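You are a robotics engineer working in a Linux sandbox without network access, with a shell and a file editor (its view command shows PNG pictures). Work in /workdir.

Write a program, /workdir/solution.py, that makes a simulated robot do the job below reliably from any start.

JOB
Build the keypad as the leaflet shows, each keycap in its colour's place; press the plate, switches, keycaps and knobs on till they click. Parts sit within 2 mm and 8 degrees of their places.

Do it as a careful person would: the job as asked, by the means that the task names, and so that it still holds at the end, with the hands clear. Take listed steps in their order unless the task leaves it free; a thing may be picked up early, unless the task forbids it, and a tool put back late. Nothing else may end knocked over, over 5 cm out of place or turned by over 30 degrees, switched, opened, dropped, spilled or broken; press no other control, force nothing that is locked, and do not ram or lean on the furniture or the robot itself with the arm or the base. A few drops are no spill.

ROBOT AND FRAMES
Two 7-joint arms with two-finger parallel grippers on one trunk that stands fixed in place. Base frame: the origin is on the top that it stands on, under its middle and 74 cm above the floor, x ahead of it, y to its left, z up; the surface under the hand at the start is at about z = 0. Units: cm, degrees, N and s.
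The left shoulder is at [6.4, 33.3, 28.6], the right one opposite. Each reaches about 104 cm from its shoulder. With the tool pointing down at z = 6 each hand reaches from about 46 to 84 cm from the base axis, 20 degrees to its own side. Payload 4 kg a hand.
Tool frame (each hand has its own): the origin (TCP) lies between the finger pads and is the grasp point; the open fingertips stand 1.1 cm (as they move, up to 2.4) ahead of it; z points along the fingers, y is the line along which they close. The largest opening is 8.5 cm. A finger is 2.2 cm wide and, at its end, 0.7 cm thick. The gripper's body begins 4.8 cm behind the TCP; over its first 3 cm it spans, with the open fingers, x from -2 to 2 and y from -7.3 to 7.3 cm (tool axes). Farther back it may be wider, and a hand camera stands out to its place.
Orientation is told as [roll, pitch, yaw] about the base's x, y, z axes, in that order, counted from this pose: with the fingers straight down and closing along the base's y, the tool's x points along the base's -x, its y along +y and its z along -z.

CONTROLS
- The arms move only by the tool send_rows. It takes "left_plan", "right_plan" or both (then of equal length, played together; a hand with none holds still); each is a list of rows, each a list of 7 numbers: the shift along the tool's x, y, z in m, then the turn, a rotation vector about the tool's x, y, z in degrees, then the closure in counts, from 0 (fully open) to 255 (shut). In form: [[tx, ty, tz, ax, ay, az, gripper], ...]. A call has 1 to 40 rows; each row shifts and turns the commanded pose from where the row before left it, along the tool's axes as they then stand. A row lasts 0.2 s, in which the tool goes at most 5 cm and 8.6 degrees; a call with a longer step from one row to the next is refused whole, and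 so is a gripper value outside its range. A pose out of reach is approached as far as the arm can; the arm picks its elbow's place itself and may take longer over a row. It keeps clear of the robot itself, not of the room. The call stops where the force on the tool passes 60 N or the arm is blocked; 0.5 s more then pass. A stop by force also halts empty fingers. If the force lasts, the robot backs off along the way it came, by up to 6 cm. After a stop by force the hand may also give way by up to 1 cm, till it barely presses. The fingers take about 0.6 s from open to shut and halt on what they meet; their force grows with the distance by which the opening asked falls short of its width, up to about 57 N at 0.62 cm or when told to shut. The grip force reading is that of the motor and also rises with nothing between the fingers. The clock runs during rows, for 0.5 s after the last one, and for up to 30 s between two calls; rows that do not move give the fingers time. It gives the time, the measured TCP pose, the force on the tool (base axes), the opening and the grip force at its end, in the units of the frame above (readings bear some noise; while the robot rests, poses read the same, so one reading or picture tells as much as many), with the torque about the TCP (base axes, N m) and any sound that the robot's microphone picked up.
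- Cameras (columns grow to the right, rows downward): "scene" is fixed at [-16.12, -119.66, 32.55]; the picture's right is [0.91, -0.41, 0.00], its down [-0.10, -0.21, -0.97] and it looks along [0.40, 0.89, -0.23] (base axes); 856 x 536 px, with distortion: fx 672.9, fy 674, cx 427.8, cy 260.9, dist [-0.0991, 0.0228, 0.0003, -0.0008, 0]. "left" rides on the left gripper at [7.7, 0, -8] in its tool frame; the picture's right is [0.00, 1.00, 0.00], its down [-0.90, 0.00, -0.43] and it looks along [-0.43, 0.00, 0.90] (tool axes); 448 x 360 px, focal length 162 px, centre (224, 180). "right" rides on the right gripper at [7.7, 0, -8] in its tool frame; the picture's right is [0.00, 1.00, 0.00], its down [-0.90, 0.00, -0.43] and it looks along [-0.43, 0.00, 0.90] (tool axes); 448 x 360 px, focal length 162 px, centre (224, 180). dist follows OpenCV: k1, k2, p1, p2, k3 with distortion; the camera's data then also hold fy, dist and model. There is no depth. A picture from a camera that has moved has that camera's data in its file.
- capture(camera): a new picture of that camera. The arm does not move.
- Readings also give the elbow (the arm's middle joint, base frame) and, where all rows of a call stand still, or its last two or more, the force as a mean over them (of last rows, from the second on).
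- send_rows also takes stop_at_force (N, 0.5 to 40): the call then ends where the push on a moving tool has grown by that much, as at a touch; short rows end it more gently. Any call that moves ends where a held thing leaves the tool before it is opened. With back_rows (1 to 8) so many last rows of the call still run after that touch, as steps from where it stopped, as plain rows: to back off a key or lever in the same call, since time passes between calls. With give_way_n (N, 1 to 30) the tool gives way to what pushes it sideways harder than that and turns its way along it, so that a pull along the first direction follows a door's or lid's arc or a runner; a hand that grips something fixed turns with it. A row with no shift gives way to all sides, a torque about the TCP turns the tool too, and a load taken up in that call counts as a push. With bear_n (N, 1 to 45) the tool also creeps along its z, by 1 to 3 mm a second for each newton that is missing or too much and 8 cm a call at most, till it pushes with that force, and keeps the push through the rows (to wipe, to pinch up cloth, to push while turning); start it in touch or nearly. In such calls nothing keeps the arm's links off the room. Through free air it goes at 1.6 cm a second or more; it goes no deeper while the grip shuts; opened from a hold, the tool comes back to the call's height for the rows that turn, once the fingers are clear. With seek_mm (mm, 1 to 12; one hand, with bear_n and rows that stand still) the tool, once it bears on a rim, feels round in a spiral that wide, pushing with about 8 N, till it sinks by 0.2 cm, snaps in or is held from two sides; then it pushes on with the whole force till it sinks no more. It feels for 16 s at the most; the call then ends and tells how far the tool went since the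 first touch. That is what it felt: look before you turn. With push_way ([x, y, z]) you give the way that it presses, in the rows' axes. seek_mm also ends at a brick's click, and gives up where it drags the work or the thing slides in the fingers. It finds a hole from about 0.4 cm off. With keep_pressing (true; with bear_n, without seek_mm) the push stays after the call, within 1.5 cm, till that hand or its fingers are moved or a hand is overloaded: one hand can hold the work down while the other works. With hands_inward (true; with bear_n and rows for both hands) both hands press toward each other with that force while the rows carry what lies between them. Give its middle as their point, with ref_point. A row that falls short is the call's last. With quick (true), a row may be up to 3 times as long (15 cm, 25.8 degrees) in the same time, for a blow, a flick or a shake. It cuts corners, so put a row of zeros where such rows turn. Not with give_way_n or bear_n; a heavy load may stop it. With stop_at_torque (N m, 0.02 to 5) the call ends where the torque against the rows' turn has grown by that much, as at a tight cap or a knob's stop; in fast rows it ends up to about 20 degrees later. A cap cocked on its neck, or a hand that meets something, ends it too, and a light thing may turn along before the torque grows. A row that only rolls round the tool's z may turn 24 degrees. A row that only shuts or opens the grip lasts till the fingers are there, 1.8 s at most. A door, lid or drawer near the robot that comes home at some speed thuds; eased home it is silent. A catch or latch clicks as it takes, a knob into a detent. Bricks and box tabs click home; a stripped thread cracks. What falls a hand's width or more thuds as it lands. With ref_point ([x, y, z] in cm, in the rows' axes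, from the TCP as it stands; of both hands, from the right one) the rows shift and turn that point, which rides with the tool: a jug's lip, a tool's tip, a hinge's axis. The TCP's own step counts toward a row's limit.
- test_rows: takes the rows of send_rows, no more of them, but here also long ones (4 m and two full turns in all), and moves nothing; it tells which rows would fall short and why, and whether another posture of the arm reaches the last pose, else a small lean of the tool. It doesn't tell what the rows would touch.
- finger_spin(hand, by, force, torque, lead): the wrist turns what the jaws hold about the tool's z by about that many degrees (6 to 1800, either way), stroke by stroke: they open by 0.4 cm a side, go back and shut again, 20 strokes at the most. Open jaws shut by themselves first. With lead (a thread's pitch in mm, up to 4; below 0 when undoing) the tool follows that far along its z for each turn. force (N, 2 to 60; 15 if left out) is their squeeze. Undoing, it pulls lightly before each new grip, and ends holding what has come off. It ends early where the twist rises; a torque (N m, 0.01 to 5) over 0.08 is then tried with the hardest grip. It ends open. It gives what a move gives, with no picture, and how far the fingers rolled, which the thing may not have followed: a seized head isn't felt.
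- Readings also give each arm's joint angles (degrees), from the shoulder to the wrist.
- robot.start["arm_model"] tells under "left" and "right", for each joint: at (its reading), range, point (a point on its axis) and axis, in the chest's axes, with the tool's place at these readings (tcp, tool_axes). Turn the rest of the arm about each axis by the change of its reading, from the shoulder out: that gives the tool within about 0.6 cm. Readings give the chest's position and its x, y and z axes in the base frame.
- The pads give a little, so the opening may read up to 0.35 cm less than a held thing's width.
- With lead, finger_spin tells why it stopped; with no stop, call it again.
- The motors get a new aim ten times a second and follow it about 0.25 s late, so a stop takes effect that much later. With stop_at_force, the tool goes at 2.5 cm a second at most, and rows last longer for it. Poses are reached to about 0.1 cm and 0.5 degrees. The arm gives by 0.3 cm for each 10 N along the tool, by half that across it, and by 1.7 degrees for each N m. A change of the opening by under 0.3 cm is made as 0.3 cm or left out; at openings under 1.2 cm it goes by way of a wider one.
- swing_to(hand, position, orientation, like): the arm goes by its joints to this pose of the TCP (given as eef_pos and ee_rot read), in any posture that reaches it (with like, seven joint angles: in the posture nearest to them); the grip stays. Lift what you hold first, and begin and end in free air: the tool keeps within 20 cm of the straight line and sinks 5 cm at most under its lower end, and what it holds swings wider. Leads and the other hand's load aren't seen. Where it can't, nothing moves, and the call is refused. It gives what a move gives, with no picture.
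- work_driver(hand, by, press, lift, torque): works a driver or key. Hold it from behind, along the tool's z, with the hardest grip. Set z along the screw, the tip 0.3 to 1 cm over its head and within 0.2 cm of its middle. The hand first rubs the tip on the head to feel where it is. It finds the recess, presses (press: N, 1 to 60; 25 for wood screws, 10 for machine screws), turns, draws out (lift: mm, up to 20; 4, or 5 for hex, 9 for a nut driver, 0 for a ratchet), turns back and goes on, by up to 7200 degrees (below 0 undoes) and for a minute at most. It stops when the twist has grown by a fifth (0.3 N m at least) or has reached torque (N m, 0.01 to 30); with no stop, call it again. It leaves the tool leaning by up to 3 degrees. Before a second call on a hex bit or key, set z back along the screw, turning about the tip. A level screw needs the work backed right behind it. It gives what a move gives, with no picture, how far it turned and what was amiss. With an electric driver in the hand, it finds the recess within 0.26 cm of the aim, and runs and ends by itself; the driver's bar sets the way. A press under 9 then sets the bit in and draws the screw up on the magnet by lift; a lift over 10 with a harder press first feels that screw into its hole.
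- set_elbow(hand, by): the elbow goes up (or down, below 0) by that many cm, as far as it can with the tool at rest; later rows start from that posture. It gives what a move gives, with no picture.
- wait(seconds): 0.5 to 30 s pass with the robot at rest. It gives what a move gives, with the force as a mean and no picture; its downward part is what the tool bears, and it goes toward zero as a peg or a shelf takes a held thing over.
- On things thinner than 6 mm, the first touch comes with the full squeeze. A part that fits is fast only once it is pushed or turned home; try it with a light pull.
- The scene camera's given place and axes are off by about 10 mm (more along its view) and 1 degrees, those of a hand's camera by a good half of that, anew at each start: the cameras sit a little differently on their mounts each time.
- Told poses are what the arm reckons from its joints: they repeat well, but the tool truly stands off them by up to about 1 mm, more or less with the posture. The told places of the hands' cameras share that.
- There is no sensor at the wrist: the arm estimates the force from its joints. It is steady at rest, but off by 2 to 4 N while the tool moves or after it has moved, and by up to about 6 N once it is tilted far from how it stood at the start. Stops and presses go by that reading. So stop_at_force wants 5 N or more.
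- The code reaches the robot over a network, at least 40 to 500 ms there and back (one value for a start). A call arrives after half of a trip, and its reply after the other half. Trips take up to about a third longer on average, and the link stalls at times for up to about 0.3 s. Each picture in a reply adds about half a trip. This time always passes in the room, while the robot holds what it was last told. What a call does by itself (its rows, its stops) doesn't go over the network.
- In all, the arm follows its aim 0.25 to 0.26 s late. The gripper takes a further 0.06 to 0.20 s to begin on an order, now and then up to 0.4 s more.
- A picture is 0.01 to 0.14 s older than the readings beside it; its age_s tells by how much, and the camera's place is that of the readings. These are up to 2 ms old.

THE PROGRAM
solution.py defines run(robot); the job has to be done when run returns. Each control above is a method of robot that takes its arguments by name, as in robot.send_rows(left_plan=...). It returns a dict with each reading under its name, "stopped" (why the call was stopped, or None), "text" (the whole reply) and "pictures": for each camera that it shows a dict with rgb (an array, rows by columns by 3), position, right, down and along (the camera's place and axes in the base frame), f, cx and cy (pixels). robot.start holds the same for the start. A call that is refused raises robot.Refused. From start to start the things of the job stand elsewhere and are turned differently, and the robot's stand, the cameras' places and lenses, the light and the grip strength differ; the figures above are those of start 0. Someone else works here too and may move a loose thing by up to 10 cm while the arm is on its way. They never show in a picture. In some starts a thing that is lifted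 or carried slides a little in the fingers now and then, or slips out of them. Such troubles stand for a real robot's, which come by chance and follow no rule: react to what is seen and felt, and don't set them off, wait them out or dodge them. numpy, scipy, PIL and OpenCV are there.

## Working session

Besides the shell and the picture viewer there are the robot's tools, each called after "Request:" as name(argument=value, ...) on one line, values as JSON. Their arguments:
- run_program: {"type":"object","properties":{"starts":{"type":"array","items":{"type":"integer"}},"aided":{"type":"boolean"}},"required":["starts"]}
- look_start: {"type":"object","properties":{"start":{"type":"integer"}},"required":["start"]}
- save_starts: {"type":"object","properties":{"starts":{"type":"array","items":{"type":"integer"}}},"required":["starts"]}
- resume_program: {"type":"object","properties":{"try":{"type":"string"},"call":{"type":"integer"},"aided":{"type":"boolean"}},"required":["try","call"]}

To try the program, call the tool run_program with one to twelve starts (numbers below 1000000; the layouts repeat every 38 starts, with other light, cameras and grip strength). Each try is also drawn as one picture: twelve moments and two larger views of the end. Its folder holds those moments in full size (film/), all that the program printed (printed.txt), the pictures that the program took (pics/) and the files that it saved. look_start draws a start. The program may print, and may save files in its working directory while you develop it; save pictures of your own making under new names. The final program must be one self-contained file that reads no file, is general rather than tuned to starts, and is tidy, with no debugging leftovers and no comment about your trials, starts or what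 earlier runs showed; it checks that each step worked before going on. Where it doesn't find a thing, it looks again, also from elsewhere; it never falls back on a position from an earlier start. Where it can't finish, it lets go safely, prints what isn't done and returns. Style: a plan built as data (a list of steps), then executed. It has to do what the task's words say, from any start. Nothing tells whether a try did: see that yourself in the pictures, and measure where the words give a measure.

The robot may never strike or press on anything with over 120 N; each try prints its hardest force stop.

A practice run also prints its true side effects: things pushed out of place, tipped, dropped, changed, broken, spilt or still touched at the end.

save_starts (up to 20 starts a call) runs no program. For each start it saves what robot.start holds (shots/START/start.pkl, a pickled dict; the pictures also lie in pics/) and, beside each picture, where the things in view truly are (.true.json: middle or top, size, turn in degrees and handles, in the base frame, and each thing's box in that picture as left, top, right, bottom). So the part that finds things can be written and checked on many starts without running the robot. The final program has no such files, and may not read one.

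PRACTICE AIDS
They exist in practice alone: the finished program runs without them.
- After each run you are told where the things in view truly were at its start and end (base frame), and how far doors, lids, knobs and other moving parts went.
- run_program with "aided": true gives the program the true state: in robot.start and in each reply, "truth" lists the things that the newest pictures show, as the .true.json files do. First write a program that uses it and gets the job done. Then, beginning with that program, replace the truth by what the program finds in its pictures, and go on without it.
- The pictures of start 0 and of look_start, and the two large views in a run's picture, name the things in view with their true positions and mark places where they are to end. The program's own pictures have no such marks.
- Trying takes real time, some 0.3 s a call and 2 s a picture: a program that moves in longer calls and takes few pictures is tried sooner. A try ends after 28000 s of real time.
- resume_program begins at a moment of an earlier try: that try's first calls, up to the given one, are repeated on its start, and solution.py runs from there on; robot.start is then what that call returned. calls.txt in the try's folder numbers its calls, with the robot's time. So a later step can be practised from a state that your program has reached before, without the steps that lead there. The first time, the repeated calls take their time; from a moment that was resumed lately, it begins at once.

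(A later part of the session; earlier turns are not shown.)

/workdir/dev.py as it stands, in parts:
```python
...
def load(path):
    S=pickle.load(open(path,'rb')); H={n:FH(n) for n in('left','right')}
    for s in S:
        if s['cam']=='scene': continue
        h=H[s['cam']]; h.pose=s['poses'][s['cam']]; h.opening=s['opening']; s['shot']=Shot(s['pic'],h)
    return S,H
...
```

```bash
cd /workdir && cat src/40_parts.py src/50_bench.py
```

```text
# ---------------------------------------------------------------- the small parts, and their poses in pictures

class Kind:
    """The shape of a small part: a stack of bands round its z axis, about the middle of its height.

    blocks lists (half width, bottom, top) of solids that enclose it. profile lists (half width, height, paint of
    the band that ends there) from the bottom up.
    """

    def __init__(self, name, sides, blocks, profile):
        self.name, self.sides, self.blocks = name, sides, blocks
        halves, heights = np.array([ring[:2] for ring in profile]).T
        self.half, self.low, self.high = halves.max(), heights.min(), heights.max()
        angles = 2 * np.pi * (np.arange(sides + 1) - 0.5) / sides
        ring = np.c_[np.cos(angles), np.sin(angles)] / np.cos(np.pi / sides) ** (1 if sides == 4 else 0.5)
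        rings = np.array([np.c_[ring * half, np.full(sides + 1, z)] for half, z in zip(halves, heights)])
        self.quads = np.stack([rings[:-1, :-1], rings[:-1, 1:], rings[1:, 1:], rings[1:, :-1]], 2).reshape(-1, 4, 3)
        self.normals = unit(np.cross(self.quads[:, 2] - self.quads[:, 0], self.quads[:, 3] - self.quads[:, 1]))
        self.points = rings.reshape(-1, 3)
        band, side = np.divmod(np.arange(len(self.quads)), sides)
        flat = np.abs(self.normals[:, 2]) > 0.999
        _, first, facet = np.unique(band * sides + np.where(flat, 0, side), return_index=True, return_inverse=True)
        self.facet = facet + 1          # each flat piece has one colour; 0 is the background
        self.paints = np.array([""] + [profile[b + 1][2] for b in band[first]])
        self.palette = np.unique(self.paints[1:])
        self.facet_normals = np.vstack([np.zeros(3), self.normals[first]])

    def solids(self, T, slack=0.0):
        return [Box(T, (-half - slack, -half - slack, low - slack), (half + slack, half + slack, high + slack),
                    slack if self.sides == 4 else half + slack) for half, low, high in self.blocks]

    def symmetric(self, T, like):
        """The pose nearest to like in which the part looks as it does in T."""
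        R = T[:3, :3].T @ like[:3, :3]
        roll = np.degrees(np.arctan2(R[1, 0] - R[0, 1], R[0, 0] + R[1, 1]))
        return T @ pose(R=turn(Z, 90 * round(roll / 90) if self.sides == 4 else roll))

    def drawn(self, T, lens, size, fine):
        """The facet at each point of a square picture, fine times finer than its pixels. T is in the camera."""
        eye = apply(inverse(T), np.zeros(3))
        shown = np.flatnonzero(np.einsum("ij,ij->i", eye - self.quads[:, 0], self.normals) > 0)
        z = self.quads[shown][:, (0, 2), 2]
        shown = shown[np.argsort(-np.maximum(np.maximum(z.min(1) - eye[2], eye[2] - z.max(1)), 0), kind="stable")]
        local = apply(T, self.quads[shown])
        pixels = np.round(16 * (fine * (lens * local[..., :2] / local[..., 2:] + size / 2) - 0.5)).astype(np.int32)
        image = np.zeros((size * fine,) * 2, np.uint8)
        for quad, facet in zip(pixels, self.facet[shown].tolist()):
            cv2.fillConvexPoly(image, quad, facet, shift=4)
        return image


SWITCH = Kind("switch", 4, [(0.78, -0.45, 0.2), (0.62, -0.6, 0.57), (0.2, -0.925, 0.925)], [
    (0, -0.92, ""), (0.14, -0.8, "black"), (0.14, -0.56, "black"), (0.6, -0.56, "black"),
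    (0.67, -0.4, "black"), (0.67, -0.095, "black"), (0.78, -0.095, "white"), (0.78, -0.015, "white"),
    (0.73, -0.015, "white"), (0.54, 0.565, "white"), (0.3, 0.565, "white"), (0.13, 0.565, "red"),
    (0.13, 0.925, "red"), (0, 0.925, "red")])
KEYCAP = Kind("keycap", 4, [(0.9, -0.55, 0.2), (0.8, 0.2, 0.55)], [
    (0, -0.42, ""), (0.22, -0.42, "socket"), (0.37, -0.55, "socket"), (0.88, -0.55, "own"),
    (0.85, 0.08, "own"), (0.74, 0.53, "own"), (0, 0.53, "own")])
KNOB = Kind("knob", 16, [(1.0, -0.85, 0.85)], [
    (0, -0.8, ""), (0.3, -0.8, "black"), (0.42, -0.85, "socket"), (0.98, -0.85, "metal"), (0.98, -0.58, "metal"),
    (1.03, -0.56, "knurl"), (1.03, 0.55, "knurl"), (0.98, 0.57, "knurl"), (0.98, 0.75, "metal"),
    (0.9, 0.83, "metal"), (0, 0.83, "metal")])


SUITS = {
    "black": {"black": 1, "white": 0.3}, "white": {"white": 1, "black": 0.3, "red": 0.3},
    "red": {"red": 1, "white": 0.3, "black": 0.3}, "own": {"own": 1, "white": 0.45, "black": 0.45},
    "socket": {"own": 1, "white": 0.7, "black": 1, "wood": 0.3},
    "metal": {"white": 1, "wood": 0.45, "black": 0.2}, "knurl": {"white": 0.85, "wood": 0.45, "black": 0.6}}


def slopes(image):
    """The gradient of a picture (rows x columns x channels x 2)."""
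    return np.stack([cv2.Sobel(image, -1, *way, scale=0.125).reshape(image.shape) for way in ((1, 0), (0, 1))], -1)


def directions(slope, grain):
    """The direction of the edge at each pixel, as a vector of twice its angle; near 1 long at a clear edge."""
    x, y = slope[..., 0], slope[..., 1]
    return np.stack([(x * x - y * y).sum(-1), (2 * x * y).sum(-1)], -1) / ((x * x + y * y).sum(-1) + grain)[..., None]


class Patch:
    """The piece of a picture round a point, as a camera would see it that is aimed at that point."""

    SCALE = 14.0        # pixels a cm

    def __init__(self, shot, point, size):
        self.shot, self.size = shot, size
        eye = shot.camera[:3, 3]
        along = unit(point - eye)
        right = unit(np.cross(shot.camera[:3, 1], along))
        self.camera = pose(eye, np.c_[right, np.cross(along, right), along])
        self.depth = np.linalg.norm(point - eye)
        self.lens = self.SCALE * self.depth
        ticks = (np.arange(size) + 0.5 - size / 2) / self.SCALE
        self.local = np.stack([*np.meshgrid(ticks, ticks), np.full((size, size), self.depth)], -1)
        pixels = shot.project(apply(self.camera, self.local))
        self.rgb, self.free = sample(shot.rgb, pixels), np.float32(sample(shot.free, pixels) > 0.99)
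        self.pixels, self.grain = pixels, (0.012 + 0.02 * np.median(self.rgb)) ** 2

    def project(self, points):
        local = apply(inverse(self.camera), points)
        return self.lens * local[..., :2] / local[..., 2:] + (self.size - 1) / 2

    def evidence(self, kind, colour):
        """For each of the kind's paints, from -1 to 1: how well each pixel suits it."""
        suits = [[SUITS[paint].get("own" if tint == colour else tint, 0.0) for paint in kind.palette] for tint in TINTS]
        return (2 * sample(self.shot.tints, self.pixels) @ np.float32(suits) - 1) * self.free[..., None]

    def matches(self, kind, colour, attitudes):
        """How well the part suits the patch in each attitude, at every second pixel (rows x columns x attitudes)."""
        size, centre = 36, self.camera[:3, :3].T
        labels = np.array([kind.drawn(pose(Z * self.depth, centre @ R), self.lens, size, 1) for R in attitudes])
        paints = np.float32(kind.paints[:, None] == kind.palette)
        stripes = (kind.paints == "knurl") * (np.arange(len(paints)) % 2)
        looks = np.float32(np.c_[0.35 * kind.facet_normals, 0.5 * stripes, paints])[labels]
        outlines = directions(slopes(looks.reshape(-1, size, looks.shape[-1])), 0.03).reshape(*labels.shape, 2)
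        stamps = np.concatenate([0.5 * paints[labels], outlines], 3).transpose(0, 3, 1, 2)
        seen = directions(slopes(self.rgb), self.grain) * self.free[..., None]
        layers = np.dstack([self.evidence(kind, colour), blurred(seen.astype(np.float32), 1.0)])
        windows = np.lib.stride_tricks.sliding_window_view(layers, (size, size), (0, 1))[::2, ::2]
        return windows.reshape(*windows.shape[:2], -1) @ stamps.reshape(len(stamps), -1).T / self.SCALE ** 2

    def explain(self, kind, colour, T, room):
        """Draws a part over the background round it, with the colours that suit the picture best.

        Gives that drawing's slopes, what it leaves unexplained, the weight of each pixel, the points that
        the pixels show, and the areas (cm2) in which it explains the picture's edges and its tints.
        """
        n, fine = self.size, 3
        local = inverse(self.camera) @ T
        labels = kind.drawn(local, self.lens, n, fine)
        cells = labels.reshape(n, fine, n, fine).transpose(0, 2, 1, 3).reshape(n * n, -1)
        count = len(kind.paints)
        cover = np.bincount((np.arange(n * n)[:, None] * count + cells).ravel(), minlength=n * n * count)
        cover = cover.reshape(n, n, count)
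        facets = 1 + np.flatnonzero(cover.sum((0, 1))[1:])
        cover = blurred(np.float32(cover[..., facets]) / fine ** 2, 0.85)
        inside = cover.sum(2, keepdims=True)
        middle = labels[1::fine, 1::fine]
        first = np.searchsorted(kind.facet, np.maximum(middle, 1))
        normals, anchors = kind.normals[first] @ local[:3, :3].T, apply(local, kind.quads[first, 0])
        far = np.clip((normals * anchors).sum(2) / np.minimum((normals * self.local).sum(2), -1e-3),
                      *(local[2, 3] + np.array([-1.2, 1.2])) / self.depth)
        far = (blurred(far * (middle > 0), 0.8) + 1e-3 * local[2, 3] / self.depth) / (
            blurred(1.0 * (middle > 0), 0.8) + 1e-3)
        points = apply(self.camera, self.local * far[..., None])
        weight = self.free * (inside[..., 0] > 0.02)
        weight[weight > 0] = ~room.hides(self.camera[:3, 3], points[weight > 0], 0.3)
        outside = (self.free[..., None] * np.exp(-inside / 0.03)).astype(np.float32)
        ground = (blurred(self.rgb * outside, 1.6) + 1e-3 * blurred(self.rgb * outside, 5) + 1e-9) / (
            blurred(outside, 1.6) + 1e-3 * blurred(outside, 5) + 2e-9)
        A = cover[weight > 0]
        same = np.float32(kind.paints[facets][:, None] == kind.paints[facets])
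        ridge = 0.3 * (np.eye(len(facets)) - same / same.sum(1)) + 1e-4 * np.eye(len(facets))
        colours = np.linalg.solve(A.T @ A + ridge, A.T @ (self.rgb - (1 - inside) * ground)[weight > 0])
        colours = np.clip(colours, 0, 1.05).astype(np.float32)
        misfit = self.rgb - (1 - inside) * ground - cover @ colours
        drawn = slopes(cover @ colours) - slopes(inside) * ground[..., None]
        seen = slopes(self.rgb)
        edges = np.log((self.grain + (seen ** 2).sum((2, 3))) / (self.grain + ((seen - drawn) ** 2).sum((2, 3))))
        paint = (cover @ np.float32(kind.paints[facets][:, None] == kind.palette) * self.evidence(kind, colour)).sum(2)
        return drawn, misfit, weight, points, np.tensordot([edges, paint], weight) / self.SCALE ** 2


@dataclass
class Fit:
    """The pose of a small part, and how well it explains the pictures."""
    pose: np.ndarray
    gains: np.ndarray           # for each picture: of edges, and of tints

    @property
    def score(self):
        return self.gains.mean(0).sum()


def refine(kind, colour, shots, guess, doubt, room, rounds=8):
    """Fits a small part to several pictures, each of which may be off by the error of its told pose."""
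    patches = [Patch(shot, guess[:3, 3], 48) for shot in shots]
    T, offsets, gains = guess, np.zeros((len(shots), 2)), np.zeros((len(shots), 2))
    prior = np.linalg.inv(doubt)
    for _ in range(rounds):
        H = np.diag(np.r_[np.zeros(6), np.full(offsets.size, 1 / 0.04 ** 2)])
        H[:6, :6] = prior
        pull = np.r_[prior @ difference(guess, T), -offsets.ravel() / 0.04 ** 2]
        for k, patch in enumerate(patches):
            across = patch.camera[:3, :2]
            drawn, misfit, weight, points, gains[k] = patch.explain(kind, colour, shifted(T, across @ offsets[k]), room)
            use = weight > 0
            if use.sum() < 30:
                continue
            push = -patch.SCALE * drawn[use] @ across.T
            J = np.zeros((use.sum(), 3, len(H)))
            J[..., :3], J[..., 3:6] = push, np.cross((points[use] - T[:3, 3])[:, None], push)
            J[..., 6 + 2 * k:8 + 2 * k] = push @ across
            error = (misfit[use] ** 2).mean(1)
            noise = 2 * np.median(error) + 0.01 ** 2
            trust = np.repeat(1 / (noise + error / 3) / 12, 3)
            J = J.reshape(-1, len(H))
            H, pull = H + J.T @ (J * trust[:, None]), pull + J.T @ (trust * misfit[use].ravel())
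        step = np.linalg.solve(H, pull)
        step *= min(1.4, 0.15 / np.linalg.norm(step[:6]))
        T, offsets = nudged(T, step[:6]), offsets + step[6:].reshape(-1, 2)
        if np.linalg.norm(step[:6]) < 0.006:
            break
    return Fit(T, gains)


def attitudes(kind):
    """The ways in which a part may lie, about 15 degrees apart."""
    def tipped(tilts, rolls, yaws):
        return [turn(Z, yaw) @ turn(X, tilt) @ turn(Z, roll) for tilt in tilts for roll in rolls for yaw in yaws]

    square = kind.sides == 4
    return np.array(tipped((0, 180), (0,), range(0, 90 if square else 1, 10))
                    + tipped((15, 30, 45, 60, 75, 92, 110, 125, 140), (0,), range(0, 360, 12))
                    + tipped((25, 45) if square else (), (22, 45, 68), range(0, 360, 24)))


def search(kind, colour, shots, near, room, tries=6):
    """The poses that suit the pictures best, for a part that lies within 1 cm of a point."""
    ways = attitudes(kind)
    places = near + np.stack(np.meshgrid(*[np.arange(-0.9, 0.95, 0.15)] * 3), -1).reshape(-1, 3)
    places = places[room.distance(places) > 0.3] if room.distance(places).max() > 0.3 else places
    total = 0
    for shot in shots:
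        patch = Patch(shot, near, 72)
        matches = patch.matches(kind, colour, ways)
        column, row = np.clip(np.round((patch.project(places) - 17.5) / 2).astype(int), 0, len(matches) - 1).T
        total = total + matches[row, column]
    starts = []
    for k in np.argsort(-total.max(0)):
        T = pose(places[total[:, k].argmax()], ways[k])
        if all(apart(kind.symmetric(T, other), other)[1] > 22 for other in starts):
            starts.append(T)
        if len(starts) == tries:
            break
    fits = [refine(kind, colour, shots, T, spread(0.5, 20), room, 12) for T in starts]
    return sorted(fits, key=lambda fit: -fit.score)


def socket_end(T, shots):
    """1 where the pictures show a knob's socket in its underside as T has it, -1 where in its top, else 0."""
    ring = np.array([(np.cos(a), np.sin(a), 0) for a in np.radians(np.arange(0, 360, 20))])
    votes = 0.0
    for shot in shots:
        slant = unit(shot.camera[:3, 3] - T[:3, 3]) @ T[:3, 2]
        face = apply(T, np.array([0.1, 0.22, 0.34, 0.58, 0.68])[:, None, None] * ring + Z * np.sign(slant) * KNOB.high)
        if abs(slant) > 0.45 and shot.sees(face).all():
            light = np.log(sample(shot.rgb, shot.project(face)).mean(2) + 0.05)
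            votes += slant * (1 if np.sqrt(np.mean((light[:3] - light[3:].mean(0)) ** 2)) < 0.17 else -1)
    return int(np.sign(votes))
# ---------------------------------------------------------------- what lies on the bench

# The kit's frame lies on the bench under the middle of the case, with x toward the leaflet and y along the case.
BOARD = ((-5.7, -32, 0), (13.3, 32, 1))
FIXTURES = ([((8, y - 0.5, 1), (11.2, y + 0.5, 2.2)) for y in (-18.9, -6.3, 6.3, 18.9)]
            + [((x - 0.5, 15.8, 1), (x + 0.5, 28.4, 1.45)) for x in (-2.8, 2.8)]
            + [((a * x, b * y, 1), (a * 3, b * 11.5, 1.7))
               for a in (1, -1) for b in (1, -1) for x, y in ((2.4, 9.2), (0.9, 10.9))])
LONG_SOLIDS = {
    "case": [((-2.3, -10.8, 0), (2.3, 10.8, CASE_HEIGHT))] + [((-0.2, y - 0.2, 0), (0.2, y + 0.2, 1.8)) for y in PINS],
    "circuit board": [((-2.2, -10.7, 0), (2.2, 10.7, BOARD_HEIGHT))] + [
        ((-half, y - half, 0), (half, y + half, top)) for y in SHAFTS for half, top in ((0.65, 0.85), (0.36, 2.6))],
    "plate": [((-2.3, -10.8, 0), (2.3, 10.8, PLATE_HEIGHT))]}
LONG_LEVELS = {"case": 1.0, "circuit board": 2.2, "plate": 2.2}     # of their undersides, as they are laid out
LEAFLET_WIDTH, LEAFLET_SLOPE, LEAFLET_LEAN = 42.0, 32.0, 33.0
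CLUTTER = 9.0           # nothing else near the kit is taller
CELL = 0.25


def level_grid(frame, low, high, height):
    """Points on a level plane, a CELL apart (x by y by 3)."""
    x, y = np.meshgrid(*(np.arange(a, b, CELL) for a, b in zip(low, high)), indexing="ij")
    return apply(frame, np.stack([x, y, np.full_like(x, height)], -1))


def disc(radius):
    ticks = np.arange(-int(radius / CELL), int(radius / CELL) + 1) * CELL
    return np.hypot(*np.meshgrid(ticks, ticks)) <= radius


def mean_in(image, shape):
    return cv2.filter2D(np.float32(image), -1, np.float32(shape) / shape.sum(), borderType=cv2.BORDER_CONSTANT)


def spot_long_part(name, shot, height):
    """A rough pose of a long part that a picture from above shows, or None."""
    points = level_grid(np.eye(4), shot.camera[:2, 3] - 36, shot.camera[:2, 3] + 36, height + 0.5)
    wood, white, black, *hues = np.moveaxis(shot.tints, 2, 0)
    looks = {"circuit board": hues[list(HUES).index("green")], "plate": white * ramp(shot.light, -0.35, -0.1),
             "case": (white + black) * ramp(shot.light, 0.0, -0.3)}[name]
    seen = shot.sees(points)
    image = np.float32(seen * sample(np.float32(looks), shot.project(points)))
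    offsets = np.stack(np.meshgrid(*[np.arange(-52, 53) * CELL] * 2, indexing="ij"), -1)
    best, found = 0.3, None
    for yaw in range(-90, 90, 3):
        across, along = np.moveaxis(np.abs(offsets @ turn(Z, yaw)[:2, :2]), 2, 0)
        beyond = np.maximum(across - 2.25, along - 10.75)
        inside, around = (beyond < 0) & ((beyond > -1) | (name == "circuit board")), (beyond > 0) & (beyond < 1)
        score = cv2.filter2D(image, -1, np.float32(inside / inside.sum() - around / around.sum()))
        if score.max() > best:
            place = points[np.unravel_index(score.argmax(), score.shape)]
            best, found = score.max(), pose(np.r_[place[:2], height], turn(Z, yaw))
    return found


def outline_mask(shot, solids, slack=2):
    """1 where a picture shows these solids."""
    mask = np.zeros(shot.free.shape, np.uint8)
    for solid in solids:
        ahead = apply(inverse(shot.camera), solid.corners)
        pairs = [(a, b) for a in ahead for b in ahead if a[2] >= 1 > b[2]]
        ahead = np.array([a for a in ahead if a[2] >= 1] + [a + (b - a) * (a[2] - 1) / (a[2] - b[2]) for a, b in pairs])
        if len(ahead):
            pixels = shot.project(apply(shot.camera, ahead))
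            cv2.fillConvexPoly(mask, cv2.convexHull(np.round(pixels).astype(np.int32)), 1)
    return cv2.dilate(mask, np.ones((2 * slack + 1,) * 2, np.uint8))


class Carving:
    """What the pictures show at each point over the bench: wood through it, or something of which tint."""

    LEVELS = np.array([0.4, 0.9, 1.4, 1.9, 2.4, 2.9, 3.5, 4.5, 6.0, 7.5])
    LOW, HIGH = np.array([-19.0, -47.0]), np.array([24.0, 47.0])

    def __init__(self, kit, shots, solids, board, leaflet):
        """solids are the kit's grey things, board is the green one."""
        self.kit = kit
        self.points = np.array([level_grid(kit, self.LOW, self.HIGH, level) for level in self.LEVELS])
        self.sums = np.zeros(self.points.shape[:3] + (len(TINTS),), np.float32)
        base = Room([Box(kit, *BOARD)])
        for shot in shots:
            image = shot.tints * (shot.free * (1 - outline_mask(shot, leaflet)))[..., None]
            grey, green = 1 - outline_mask(shot, solids), 1 - outline_mask(shot, board)
            for tint in ("white", "black", "yellow"):
                image[..., TINTS.index(tint)] *= grey * green
            image[..., TINTS.index("green")] *= green
            for level, points, sums in zip(self.LEVELS, self.points, self.sums):
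                depth = apply(inverse(shot.camera), points)[..., 2]
                weight = (depth > 3) * np.minimum(1, (22 / np.linalg.norm(points - shot.camera[:3, 3], axis=2)) ** 2)
                if level < BOARD[1][2]:
                    weight *= ~base.hides(shot.camera[:3, 3], points.reshape(-1, 3), 0).reshape(weight.shape)
                sums += sample(image, shot.project(points)) * np.float32(weight)[..., None]
        self.wood, self.stuff = self.sums[..., 0], self.sums[..., 1:].sum(3)
        self.full = (self.stuff + 0.1 > 2 * self.wood) & (self.wood < 1.0)
        beside = Room([Box(kit, BOARD[0], (*BOARD[1][:2], 9)), *leaflet]).distance(self.points[1]) > 0.3
        core = ndimage.binary_opening(self.full[1] & beside, disc(1.6))
        self.bulky = ndimage.binary_dilation(core, disc(0.75)) & self.full[:2].any(0) & beside

    def lumps(self):
        """The small things: the middle of each, and how much of it has each tint."""
        share = self.sums[:7, ..., 1:] / (self.stuff + 2 * self.wood + 0.25)[:7, ..., None]
        inside = np.array([mean_in(layer, disc(0.55)) for layer in share])
        around = np.array([mean_in(layer.sum(2), disc(2.0) & ~np.pad(disc(1.5), 2)) for layer in share])
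        firm = ndimage.uniform_filter1d(inside.sum(3) - 0.7 * around, 2, 0, mode="constant")
        firm[:, ndimage.binary_dilation(self.bulky, disc(0.5))] = 0
        found = []
        while firm.max() > 0.3:
            index = np.unravel_index(firm.argmax(), firm.shape)
            place = self.points[index] - 0.25 * Z
            found.append((place, firm[index], dict(zip(TINTS[1:], inside[index] / inside[index].sum()))))
            firm[:, np.linalg.norm(self.points[0, ..., :2] - place[:2], axis=2) < 1.6] = 0
        return found

    def leaflet_foot(self):
        """The frame in the middle of the leaflet's lower edge, or None."""
        share = self.stuff[2] / (self.stuff[2] + 2 * self.wood[2] + 0.1)
        x, y = np.meshgrid(np.arange(-12, 13) * CELL, np.abs(np.arange(-90, 91)) * CELL - LEAFLET_WIDTH / 2,
                           indexing="ij")
        front, ends = np.sign(x) * (np.abs(x) < 1.1) * (y < 0), -np.sign(y) * (np.abs(y) < 1.6) * (x > 0)
        score = sum(cv2.filter2D(share, -1, np.float32(k / np.abs(k).sum())) for k in (front, ends))
        score[apply(inverse(self.kit), self.points[2])[..., 0] < BOARD[1][0]] = 0
        place = self.points[2][np.unravel_index(score.argmax(), score.shape)]
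        return pose(place * (1, 1, 0), self.kit[:3, :3]) if score.max() > 0.4 else None

    def clutter(self):
        """Whatever else stands round the kit, or may stand where no picture shows the bench."""
        full = np.logical_and.accumulate(np.r_[[self.bulky], self.full[1:]], 0)
        tops = np.r_[0, self.LEVELS[1:], CLUTTER][full.sum(0)]
        return Heap(self.kit @ pose(np.r_[self.LOW, 0]), ndimage.grey_opening(tops, footprint=disc(0.5)))


class Heap:
    """An obstacle that is given by its height over each CELL."""

    def __init__(self, frame, tops):
        self.pose, self.tops = frame, tops
        free = tops[..., None] <= np.arange(0, CLUTTER + 2, 2 * CELL)
        steps = np.array([CELL, CELL, 2 * CELL])
        self.field = np.float32(ndimage.distance_transform_edt(free, steps) - CELL / 2
                                - ndimage.distance_transform_edt(~free, steps))
        self.steps, self.corners = steps, apply(frame, corners((0, 0, 0), np.r_[np.array(tops.shape) * CELL, CLUTTER]))

    def distance(self, points):
        local = (points - self.pose[:3, 3]) @ self.pose[:3, :3]
        index = np.clip(np.round(local / self.steps).astype(int), 0, np.array(self.field.shape) - 1)
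        return np.maximum(self.field[tuple(index.T)], local[:, 2] - CLUTTER)

    def entry(self, eye, rays):
        lengths = np.arange(2, 24, 1.0)
        inside = (self.distance((eye + lengths[:, None, None] * rays).reshape(-1, 3)) < -0.3).reshape(len(lengths), -1)
        return np.where(inside.any(0), lengths[inside.argmax(0)], np.inf)


def leaflet_solids(foot, slack=0.0):
    half = LEAFLET_WIDTH / 2 + slack
    return [Box(foot @ pose(R=turn(Y, LEAFLET_LEAN)), (-slack, -half, 0), (10, half, LEAFLET_SLOPE + slack)),
            Box(foot, (-slack, -half, 0), (20, half, 0.3))]


def read_colours(shots, foot):
    """The keycaps' colours from left to right, as the leaflet's rows of six patches show them, or None."""
    sheet = foot @ pose(R=turn(Y, LEAFLET_LEAN - 90))
    points = level_grid(sheet, (0, -LEAFLET_WIDTH / 2), (LEAFLET_SLOPE, LEAFLET_WIDTH / 2), 0)
    votes = {}
    for shot in shots:
        image = sample(shot.tints, shot.project(points)) * shot.sees(points)[..., None]
        patches = []
        for hue in HUES:
            _, _, stats, middles = cv2.connectedComponentsWithStats(np.uint8(image[..., TINTS.index(hue)] > 0.5))
            patches.append(middles[1:][(stats[1:, 4] >= 5) & (stats[1:, 4] < 80)] * CELL)
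        for seed in patches[0] if all(len(middles) for middles in patches) else ():
            row = np.array([middles[np.linalg.norm(middles - seed, axis=1).argmin()] for middles in patches])
            order = np.argsort(-row[:, 0])
            steps = np.diff(row[order], axis=0)
            if np.abs(steps - steps.mean(0)).max() < 0.3 * abs(steps.mean(0)[0]):
                colours = tuple(np.array(list(HUES))[order].tolist())
                votes[colours] = votes.get(colours, 0) + 1
    best = max(votes, key=votes.get, default=None)
    return best if best and votes[best] >= max(2, 0.7 * sum(votes.values())) else None


@dataclass(eq=False)
class Part:
    """A small part, or with no kind a lump that wasn't recognised."""
    kind: Kind
    colour: str
    pose: np.ndarray
    score: float = 0.0

    @property
    def place(self):
        return self.pose[:3, 3]

    def solids(self):
        return self.kind.solids(self.pose) if self.kind else [Box(self.pose, (-1, -1, -1), (1, 1, 0.8), 1)]


def best_shots(shots, point, room, count):
    """The nearest pictures that show a point and what is round it, from different sides."""
    round_it = point + np.vstack([np.eye(3), -np.eye(3)[:2]]) * 0.8
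    ways = {shot: shot.camera[:3, 3] - point for shot in shots
            if shot.sees(round_it).all() and not room.hides(shot.camera[:3, 3], round_it[2:3], 0.3).any()}
    chosen = []
    while ways and len(chosen) < count:
        shot = min(ways, key=lambda s: np.linalg.norm(ways[s]) * (1 + sum(
            np.exp(-(angle(ways[s], other.camera[:3, 3] - point) / 20) ** 2) for other in chosen)))
        chosen.append(shot)
        del ways[shot]
    return chosen


def recognise(place, shares, shots, room):
    """The part that a lump is."""
    colour = max(HUES, key=shares.get)
    options = [(KEYCAP, colour)] if shares[colour] > 0.5 else [(SWITCH, None), (KNOB, None)]
    shots = best_shots(shots, place, room, 4)
    found = [Part(None, None, pose(place), 1.5)]
    for kind, colour in options if shots else ():
        fit = search(kind, colour, shots, place - 0.4 * Z * (kind is KNOB), room, 3)[0]
        found.append(Part(kind, colour, fit.pose, fit.score))
    return found
```

```bash
cd /workdir && cat src/y_lab.py src/y1.py dev.py mk.sh py && cat t11.py && sed -n 1,60p t23.py
```

```text
LOG=open('log.txt','w')
import pickle, time
np.set_printoptions(precision=2,suppress=True,linewidth=200)
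def kit_boxes(K):
    B=[Box(K,(-5.7,-32,0),(13.3,32,1),1.0)]+[Box(K,(8,y-.5,1),(11.2,y+.5,2.2)) for y in(-18.9,-6.3,6.3,18.9)]+[Box(K,(x-.5,15.8,1),(x+.5,28.4,1.45)) for x in(-2.8,2.8)]
    for a,b in itertools.product((1,-1),repeat=2): B+=[Box(K,(2.4*a,9.2*b,1),(3*a,11.5*b,1.7)),Box(K,(0.9*a,10.9*b,1),(3*a,11.5*b,1.7))]
    return B
def env(dy=0):
    I=np.eye(4); K=pose((0,dy,0))
    return [Box(I,(-10,-110,-5),(56,100,0)),Box(K,(10,-79,0),(39,-2,3)),
      Box(K,(29,-42,0),(33.6,-19,4.9)),
      Box(K@pose((35.5,-43,0),turn(Y,33)),(-0.5,-23,0),(6,23,32)),
      Box(I,(52,-75,0),(60,100,37)),Box(K,(45,8,0),(52,45,45)),Box(K,(10,4,0),(45,60,8)),
      Box(K,(15.5,-92,0),(31,-79.4,7.7)),
      Box(pose((6,-33,0)),(-5,-5,0),(5,5,34),5),Box(pose((6,33,0)),(-5,-5,0),(5,5,34),5),
      Box(I,(-13,-6.5,0),(7.5,6.5,13)),rod(np.array([0,0,12.]),np.array([-16,0,80.]),2.5)]
class Lab:
    def __init__(s,robot):
        s.r=robot; s.h={n:Hand(robot,n) for n in('left','right')}; s.shots=[]; s.t=0; s.things={}
        s.note(robot.start.get('truth'))
        t=[x for x in robot.start['truth'] if x['name']=='keypad circuit board'][0]
        s.dy=round(t['centre'][1]+30.4); s.env=env(s.dy)
    def note(s,truth):
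        for t in truth or []:
            if not any(k[0]==t['name'] and np.linalg.norm(np.subtract(k[1],t['centre']))<1 for k in s.things): s.things[(t['name'],tuple(t['centre']))]=t
    def room(s,n): return Room(s.env+s.h['left' if n=='right' else 'right'].body())
    def go(s,n,T):
        h=s.h[n]; t0=s.t; c=time.process_time()
        try: h.travel(T,s.room(n))
        except Trouble as e: print('trouble',e); return False
        s.t=h.reply['t']; print(n,'dt %.1f'%(h.reply['t']-t0),T[:3,3],file=LOG)
        return True
    def look(s,n,target,dist,cost,tag):
        h=s.h[n]; room=s.room(n); target=np.array(target,float)
        for T,eye in itertools.islice(h.viewpoints(target,room,dist,cost),40):
            if room.gap(np.linspace(target,eye,12)[4:])>0.5 and s.go(n,T): s.snap(n,tag); return unit(eye-target)
        print('no view',n,target); return Z
    def snap(s,n,tag=''):
        r=s.r.capture(camera=n); h=s.h[n]; s.note(r.get('truth'))
        s.shots.append({'tag':tag,'cam':n,'pic':r['pictures'][n],'truth':r.get('truth'),'pose':h.pose,'aim':h.aim,'q':h.q,'opening':h.opening,'poses':{k:v.pose for k,v in s.h.items()}})
    def save(s): LOG.flush(); pickle.dump(s.shots,open('shots.pkl','wb'))
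def degs(c): return np.degrees(np.arccos(np.clip(c,-1,1)))
def toward(way,yaw=None):
    return lambda ways,st: 1.5*degs(ways@unit(way))+(0 if yaw is None else 0.6*degs(st[:,:,0]@turn(Z,yaw)@X))
def afresh(used):
    return lambda ways,st: 1.2*np.maximum(np.abs(degs(ways[:,2])-37)-8,0)+sum(70*np.exp(-(degs(ways@u)/42)**2) for u in used)
def run(robot):
    t0=time.time(); L=Lab(robot); d=np.array([0,L.dy,0.])
    PARK={'left':pose((29,17,26),facing(90)),'right':pose((14,-68,26),facing(0))}
    def parts(n):
        P=[t for t in L.things.values() if t['name'] in('key switch','square keycap','encoder knob') and (t['centre'][1]-L.dy>-37)==(n=='left')]
        for t in sorted(P,key=lambda t:t['centre'][1]*(1 if n=='right' else -1)):
            used=[]
            for k in range(3): used.append(L.look(n,t['centre'],12,afresh(used),('part',t['name'],tuple(t['centre']))))
    L.go('left',PARK['left'])
    n='right'
    L.look(n,(25,-43,0),36,toward(Z),'lookout')
    for y in (-75,-60,-45,-30): L.look(n,d+(29,y,0),20,toward((.15,0,1),0),'survey')
    for y,yaw in ((-30,90),(-32,180),(-36,270),(-54,270),(-56,180),(-52,90)): L.look(n,d+(28,y,2),14,toward(Z,yaw),'cal')
    for y in (-45,-60,-75): L.look(n,d+(16,y,0),20,toward((-.1,0,1)),'survey')
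    parts(n); L.go(n,PARK[n])
    n='left'
    for y in (-2,-16,-30): L.look(n,d+(16,y,0),20,toward((-.1,0,1),180),'survey')
    for y,yaw in ((-33,180),(-33,270),(-30,340),(-29,90),(-30,20)): L.look(n,d+(28,y,2),14,toward(Z,yaw),'cal')
    for y in (-16,-2): L.look(n,d+(30,y,0),20,toward((.15,0,1),0),'survey')
    parts(n)
    L.save(); print('real',time.time()-t0)
import pickle,time,glob,sys
for f in sorted(glob.glob('src/[0-9][0-9]_*.py')): exec(compile(open(f).read(),f,'exec'))
np.set_printoptions(precision=3,suppress=True,linewidth=200)
class FH:
    def __init__(s,n): s.name=n; s.mount=np.eye(4); s.calibrated=False
def load(path):
    S=pickle.load(open(path,'rb')); H={n:FH(n) for n in('left','right')}
    for s in S:
        if s['cam']=='scene': continue
        h=H[s['cam']]; h.pose=s['poses'][s['cam']]; h.opening=s['opening']; s['shot']=Shot(s['pic'],h)
    return S,H
def deg(d): return d*np.array([1,1,1,57.3,57.3,57.3])
def montage(ims,n):
    h,w=ims[0].shape[:2]; rows=(len(ims)+n-1)//n
    W=np.zeros((rows*h,n*w,3),np.uint8)
    for i,im in enumerate(ims): W[i//n*h:(i//n+1)*h,i%n*w:(i%n+1)*w]=im
    return W
def bgr(shot,k=1): return cv2.resize((shot.rgb[:,:,::-1]*255).astype(np.uint8),None,fx=k,fy=k,interpolation=cv2.INTER_CUBIC)
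def dataset(st):
    f=glob.glob('runs/01[56]_start%d/shots.pkl'%st)[0]
    S=pickle.load(open(f,'rb')); H={n:FH(n) for n in('left','right')}; M=pickle.load(open('tmp/mounts.pkl','rb'))[st]
    for n in H: H[n].mount=M[n]; H[n].calibrated=True
    for s in S:
        h=H[s['cam']]; h.pose=s['poses'][s['cam']]; h.opening=s['opening']; s['shot']=Shot(s['pic'],h)
    return S,H
STARTS=[1,5,6,13,17,18,24,30,31,33,38]
def groups(S):
    G={}
    for s in S:
        if isinstance(s['tag'],tuple): G.setdefault(s['tag'],[]).append(s)
    out=[]
    for tag,ss in G.items():
        T=[[t for t in s['truth'] if t['name']==tag[1] and np.linalg.norm(np.subtract(t['centre'],tag[2]))<.5] for s in ss]
        if all(T): out.append((T[-1][0],[s['shot'] for s in ss]))
    return out
exec(open('src/y_lab.py').read().split('def env')[0].replace("LOG=open('log.txt','w')",""))
np.set_printoptions(precision=2,suppress=True,linewidth=200)
def kitroom(st):
    K=pose((21.7,-43+(5 if st==33 else 0),0))
    return Room(kit_boxes(K)+[Box(K,(-2.3,-10.8,1),(2.3,10.8,2.2)),Box(K,(7.4,1.9,2.2),(11.8,23.3,2.36)),Box(K,(7.3,-23.4,2.2),(11.9,-1.8,2.72))])
def overlay(kind,shot,T,size=56,k=3,lines=True):
    p=Patch(shot,T[:3,3],size); im=cv2.resize((p.rgb[:,:,::-1]*(.4+.6*p.free[...,None])*255).astype(np.uint8),None,fx=k,fy=k,interpolation=cv2.INTER_CUBIC)
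    L=kind.drawn(inverse(p.camera)@T,p.lens,size,k); e=np.zeros(L.shape,bool); e[1:]|=L[1:]!=L[:-1]; e[:,1:]|=L[:,1:]!=L[:,:-1]
    if kind.sides>4:
        B=np.array([0]+[np.flatnonzero(kind.facet==f)[0]//kind.sides+1 for f in range(1,len(kind.paints))])[L]; e[:]=0; e[1:]|=B[1:]!=B[:-1]; e[:,1:]|=B[:,1:]!=B[:,:-1]
    if lines: im[e]=(im[e]*.5+np.array([255,255,0])*.5).astype(np.uint8)
    return im
KINDS={'key switch':SWITCH,'square keycap':KEYCAP,'encoder knob':KNOB}
PAL=np.array([(.55,.5,.4),(1,1,1),(0,0,0),(1,0,0),(1,.5,0),(1,1,0),(0,.8,0),(0,.3,1),(.7,0,1)])
def tintview(shot):
    t=shot.tints; im=t@PAL+np.clip(1-t.sum(2,keepdims=True),0,1)*np.array([0,1,1]); return (np.clip(im,0,1)[:,:,::-1]*(.3+.7*shot.free[...,None])*255).astype(np.uint8)
def hue_of(shots,c):
    v=sum(sample(s.tints,s.project(np.array(c)+np.random.randn(60,3)*.25)).mean(0) for s in shots); return TINTS[3+np.argmax(v[3:])]
def tilt_of(T): return angle(T[:3,2],Z)
def roll_of(T): return (heading(T[2,:2])+45)%90-45
#!/bin/bash
cd /workdir; cat "$@" > solution.py; python3 -m py_compile solution.py
#!/bin/bash
cd /workdir; PYTHONPATH=/workdir:$PYTHONPATH python3 "$@"
from dev import *
import pickle
exec(open('src/y_lab.py').read().split('class Lab')[0].replace("LOG=open('log.txt','w')",""))
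exec(open('src/y1.py').read().split('def run')[0])
class R: pass
r=R(); r.start=pickle.load(open('shots/5/start.pkl','rb'))
S=pickle.load(open('runs/016_start5/shots.pkl','rb'))
L=Hand(r,'left'); Rr=Hand(r,'right')
Rr.pose=pose((14,-68,26),facing(0)); Rr.q=Rr.chain.solve(Rr.pose)
room=Room(env(0)+Rr.body())
for i,s in enumerate(S):
    if s['cam']=='left' and isinstance(s['tag'],tuple): print(i,s['tag'],s['pose'][:3,3],np.degrees(s['q']).round(),L.chain.spans(s['pose'][:3,3]-L.chain.hand*s['pose'][:3,2]))
print('----')
s=S[61]; L.pose=L.aim=s['pose']; L.q=s['q']; L.opening=8.5
target=np.array([10.2,-25.3,.8])
used=[unit(x['shot_eye']-target) for x in []]
used=[unit(np.array(S[i]['pic']['position'])-target) for i in(60,61)]
for T,eye in itertools.islice(L.viewpoints(target,room,12,afresh(used)),40):
    ok=room.gap(np.linspace(target,eye,12)[4:])>0.5
    if not ok: print('blind',T[:3,3]); continue
    q=L.chain.solve(T)
    print(T[:3,3],np.degrees(q).round(),L.gap(T,q,room),L.gap(L.aim,L.q,room),L.route(T,room) is not None)
    for height in (7.5, 9.0, 12.0, 16.0, 21.0, 27.0):
        tops = [L.chain.raised(A, height) for A in (L.aim, T)]
        rise, descent = between(L.aim, tops[0], 1.5), between(T, tops[1], 1.5)
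        up, down = L.chain.follow(L.q, rise), L.chain.follow(q, descent)
        print('   ',height,up is None,down is None,None if up is None else min(L.gap(A,b,room) for A,b in zip(rise,up)),None if down is None else min(L.gap(A,b,room) for A,b in zip(descent,down)))
from dev import *
from multiprocessing import Pool
cv2.setNumThreads(1)
def job(st):
    o=[]
    S,H=dataset(st); dy=5 if st==33 else 0
    H['right'].mount,m=np.eye(4),H['right'].mount; H['right'].calibrated=False
    t=time.time(); P={n:spot_long_part(n,S[0]['shot'],LONG_LEVELS[n]) for n in LONG_LEVELS}
    rs=[s['shot'] for s in S if s['cam']=='right' and s['tag'] in('survey','lookout')]
    Q,ss=calibrate(H['right'],rs,P,{k:spread((1,1,.04),(.1,.1,2)) for k in P})
    o.append('%d %s %d'%(st,[(Q[n][:2,3]-(0,dy)).round(2).tolist() for n in P],len(ss)))
    H['right'].mount=m
    K=pose((21.7,-43+dy,0)); P={'case':pose((21.7,-43+dy,1)),'circuit board':pose((31.3,-30.4+dy,2.2)),'plate':pose((31.3,-55.6+dy,2.2))}
    sol=[Box(K,*b) for b in FIXTURES]+[Box(P[n],*b) for n in('case','plate') for b in LONG_SOLIDS[n]]
    gr=[Box(P['circuit board'],*b) for b in LONG_SOLIDS['circuit board']]
    shots=[s['shot'] for s in S if s['tag'] in('survey','cal','lookout')]
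    foot=Carving(K,shots,sol,gr,[]).leaflet_foot()
    C=Carving(K,shots,sol,gr,leaflet_solids(foot)); L=C.lumps()
    room=Room(sol+gr+leaflet_solids(foot)+[C.clutter(),Box(K,*BOARD),Box(np.eye(4),(-10,-110,-5),(56,100,0))])
    T={(x['name'],tuple(x['centre']),x['tilt']) for s in S if s['tag'] in('survey','cal','lookout') for x in s['truth'] if x['name'] in KINDS}
    hit=set(); good=[]
    for place,firm,sh in L:
        F=recognise(place,sh,shots,room); b=max(F,key=lambda p:p.score)
        n,c,tl=min(T,key=lambda t:np.linalg.norm(b.place[:2]-t[1][:2])); d=np.linalg.norm(b.place-c)
        if d<.35 and b.kind is KINDS[n] and abs(tilt_of(b.pose)-tl)<10:
            hit.add(c); good.append((b.score,d,b.score-sorted(p.score for p in F)[-2]))
            if b.score>3: continue
        o.append('    %s firm %.2f %s %s | true %s %s %d d %.2f'%(place.round(1),firm,max(sh,key=sh.get),[(p.kind.name,round(p.score,1),round(tilt_of(p.pose))) for p in F[1:]],n[-6:],c,tl,d))
    o.append('    missed %s min score %.1f max d %.2f min margin %.1f t %.0f'%([t for t in T if t[1] not in hit],np.min(good,0)[0],np.max(good,0)[1],np.min(good,0)[2],time.time()-t))
    return '\n'.join(o)
if __name__=='__main__': print('\n'.join(Pool(2).map(job,STARTS,1)))
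```

View /workdir/start0/pics/000_scene.png

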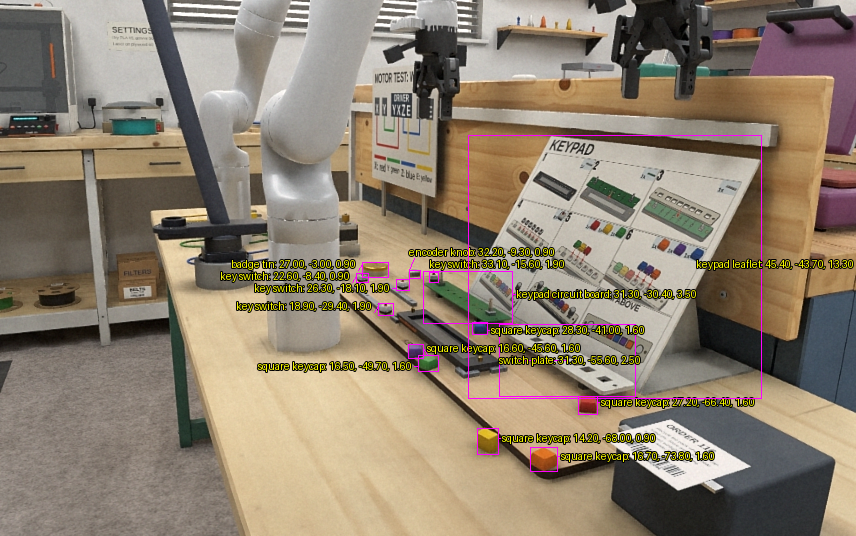

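```bash
cd /workdir && cat src/x4.py src/x5.py; ls runs | tr '\n' ' '; ls tmp | tr '\n' ' '
```

```text
def run(robot):
    L=Lab(robot); l,r=L.h['left'],L.h['right']
    L.go('right',pose((25,-66,16),facing(270)))
    # fingertip heights
    for w in (0,2.0,4.4,8.5):
        r.grip(w); R=facing(270)
        r.line(tipped((23,-62,1.5),R,r.opening)); note(r,'above')
        r.line(tipped((23,-62,0.6),R,r.opening),step=0.05,stop_at_force=6); note(r,'touch')
        r.line(tipped((23,-62,2.5),R,r.opening))
    # swing_to with like
    T=pose((25,-66,16),facing(90)); r.line(pose((25,-66,16),facing(270))); q=r.chain.solve(T,0)
    r.read(robot.swing_to(hand='right',position=list(map(float,T[:3,3])),orientation=eul(T),like=list(map(float,np.degrees(q))))); r.aim=T
    note(r,'swing'); print(np.round(np.degrees(r.q-q),1),np.round(difference(r.pose,T)*[1,1,1,57,57,57],2))
    r.send([T]); note(r,'hold'); print(np.round(difference(r.pose,T)*[1,1,1,57,57,57],2))
    # circuit board
    R=facing(90,-4); l.grip(5.6)
    L.go('left',tipped((31.3,-25.4,6),R,4.4))
    l.line(tipped((31.3,-25.4,2.0),R,4.4),step=1); L.snap('left','pcb0')
    l.grip(4.0); note(l,'grip'); 
    l.line(tipped((31.3,-25.4,5.0),R,4.4),step=1); note(l,'lift'); L.snap('left','pcb1'); print(true(L,'keypad circuit board'))
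    l.line(tipped((21.7,-38,5.0),R,4.4),step=1.5); note(l,'over'); L.snap('left','pcb2'); print(true(L,'keypad circuit board'))
    l.line(tipped((21.7,-38,3.0),R,4.4),step=1); L.snap('left','pcb3'); print(true(L,'keypad circuit board'))
    l.line(tipped((21.7,-38,1.9),R,4.4),step=0.05,stop_at_force=6); note(l,'down'); L.snap('left','pcb4'); print(true(L,'keypad circuit board'))
    l.grip(5.6); note(l,'open'); l.line(shifted(l.aim,Z*5)); L.snap('left','pcb5'); print(true(L,'keypad circuit board'))
    L.go('left',pose((25,-10,18),facing(90)))
    # plate
    R=facing(270,-5); r.grip(5.8)
    L.go('right',tipped((31.3,-61.6,6),R,4.6))
    r.line(tipped((31.3,-61.6,2.25),R,4.6),step=1); L.snap('right','pl0')
    r.grip(4.2); note(r,'grip')
    r.line(tipped((31.3,-61.6,6.0),R,4.6),step=1); L.snap('right','pl1'); print(true(L,'switch plate'))
    r.line(tipped((21.7,-49,6.0),R,4.6),step=1.5); note(r,'over'); L.snap('right','pl2'); print(true(L,'switch plate'))
    r.line(tipped((21.7,-49,2.2),R,4.6),step=0.08,stop_at_force=6); note(r,'down'); L.snap('right','pl3'); print(true(L,'switch plate'))
    r.grip(5.8); note(r,'open'); r.line(shifted(r.aim,Z*5)); L.snap('right','pl4'); print(true(L,'switch plate'))
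    L.save()
def run(robot):
    L=Lab(robot); l,r=L.h['left'],L.h['right']; r.counts=closure(2.6); l.counts=closure(3)
    l.grip(8.5); r.grip(8.5)
    L.env=[b for b in L.env if b.name!='pcb']+[box('pad',np.eye(4),(19,-54,0),(24,-32,5.3))]
    for P,yaw,tilt,d in (((31,-24,1),0,0,14),((31,-24,1),90,0,14),((31,-36,1),90,-10,14),((22,-21,1),0,0,14),((22,-21,1),90,0,14),((22,-30,1),0,20,13),((22,-30,1),180,10,14),((31,-24,1),0,30,10)):
        if L.go('left',view(P,yaw,tilt,d),quiet=True): L.snap('left','kit')
    L.go('left',pose((25,5,22),facing(90)))
    for P,yaw,tilt,d in (((31,-50,1),180,0,14),((31,-62,1),90,0,14),((31,-50,1),90,0,14),((22,-55,1),90,0,15),((22,-55,1),180,10,14),((31,-37,1),90,0,14),((31,-56,1),0,30,10),((25,-72,1),180,0,16)):
        if L.go('right',view(P,yaw,tilt,d),quiet=True): L.snap('right','kit')
    for yaw in (0,180,200,160,330):
        if L.go('right',view((23.9,-76.8,1),yaw,25,10,beta=0),quiet=True): L.snap('right','knob')
    L.save()
002_start1 004_start0 005_start0 006_start0 006_start19 007_start0 008_start0 009_start0 010_start0 011_start0 012_start0 013_start0 014_start0 015_start1 016_start13 016_start17 016_start18 016_start24 016_start30 016_start31 016_start33 016_start38 016_start5 016_start6 a.png a.py allparts.pkl b.png cols.pkl fits.pkl m.png mount0.pkl mounts.pkl 
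```

```bash
cd /workdir && cat > t24.py <<'E'
import pickle,numpy as np,collections
A=pickle.load(open('tmp/allparts.pkl','rb'))
print(len(A),A[:2])
for n in('key switch','square keycap','encoder knob'):
    B=[a for a in A if a[1]==n]
    print(n,len(B),sorted(collections.Counter(int(round(a[6])) for a in B).items()))
    P=np.array([a[2:5] for a in B]); print(P.min(0),P.max(0))
import cv2
im=np.full((500,1100,3),255,np.uint8)
def px(x,y): return int(1000+y*10),int(480-x*11)
cv2.rectangle(im,px(16,-75),px(35,-11),(0,0,0))
cv2.rectangle(im,px(19.4,-53.8),px(24,-32.2),(0,0,0))
cv2.rectangle(im,px(29.1,-41.1),px(33.5,-19.7),(0,150,0))
cv2.rectangle(im,px(29,-66.4),px(33.6,-44.8),(100,100,100))
cv2.circle(im,px(6.4,-33.3),50,(0,0,0))
for a in A:
    dy=5 if a[0]==33 else 0
    col={'key switch':(0,0,255),'square keycap':(0,160,0),'encoder knob':(255,0,0)}[a[1]]
    cv2.circle(im,px(a[2],a[3]-dy),4,col,-1 if a[6]>8 else 1)
cv2.imwrite('tmp/map.png',im)
E
./py t24.py
```

```text
518 [(0, 'key switch', 22.6, -8.4, 0.9, 20.0, 0), (0, 'key switch', 18.9, -29.4, 1.9, -61.0, 0)]
key switch 219 [(0, 141), (22, 1), (23, 2), (27, 1), (30, 1), (31, 17), (34, 1), (49, 1), (54, 1), (75, 7), (107, 22), (114, 1), (118, 17), (136, 6)]
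[ 10.2 -58.9   0.7] [38.  -2.8  2.5]
square keycap 224 [(0, 191), (26, 3), (36, 1), (37, 1), (38, 2), (44, 1), (45, 1), (46, 1), (93, 5), (113, 4), (180, 14)]
[ 13.2 -78.4   0.6] [ 38.2 -32.5   1.6]
encoder knob 75 [(0, 56), (32, 3), (34, 1), (90, 15)]
[ 14.5 -77.    0.9] [37.  -8.1  1.9]
```

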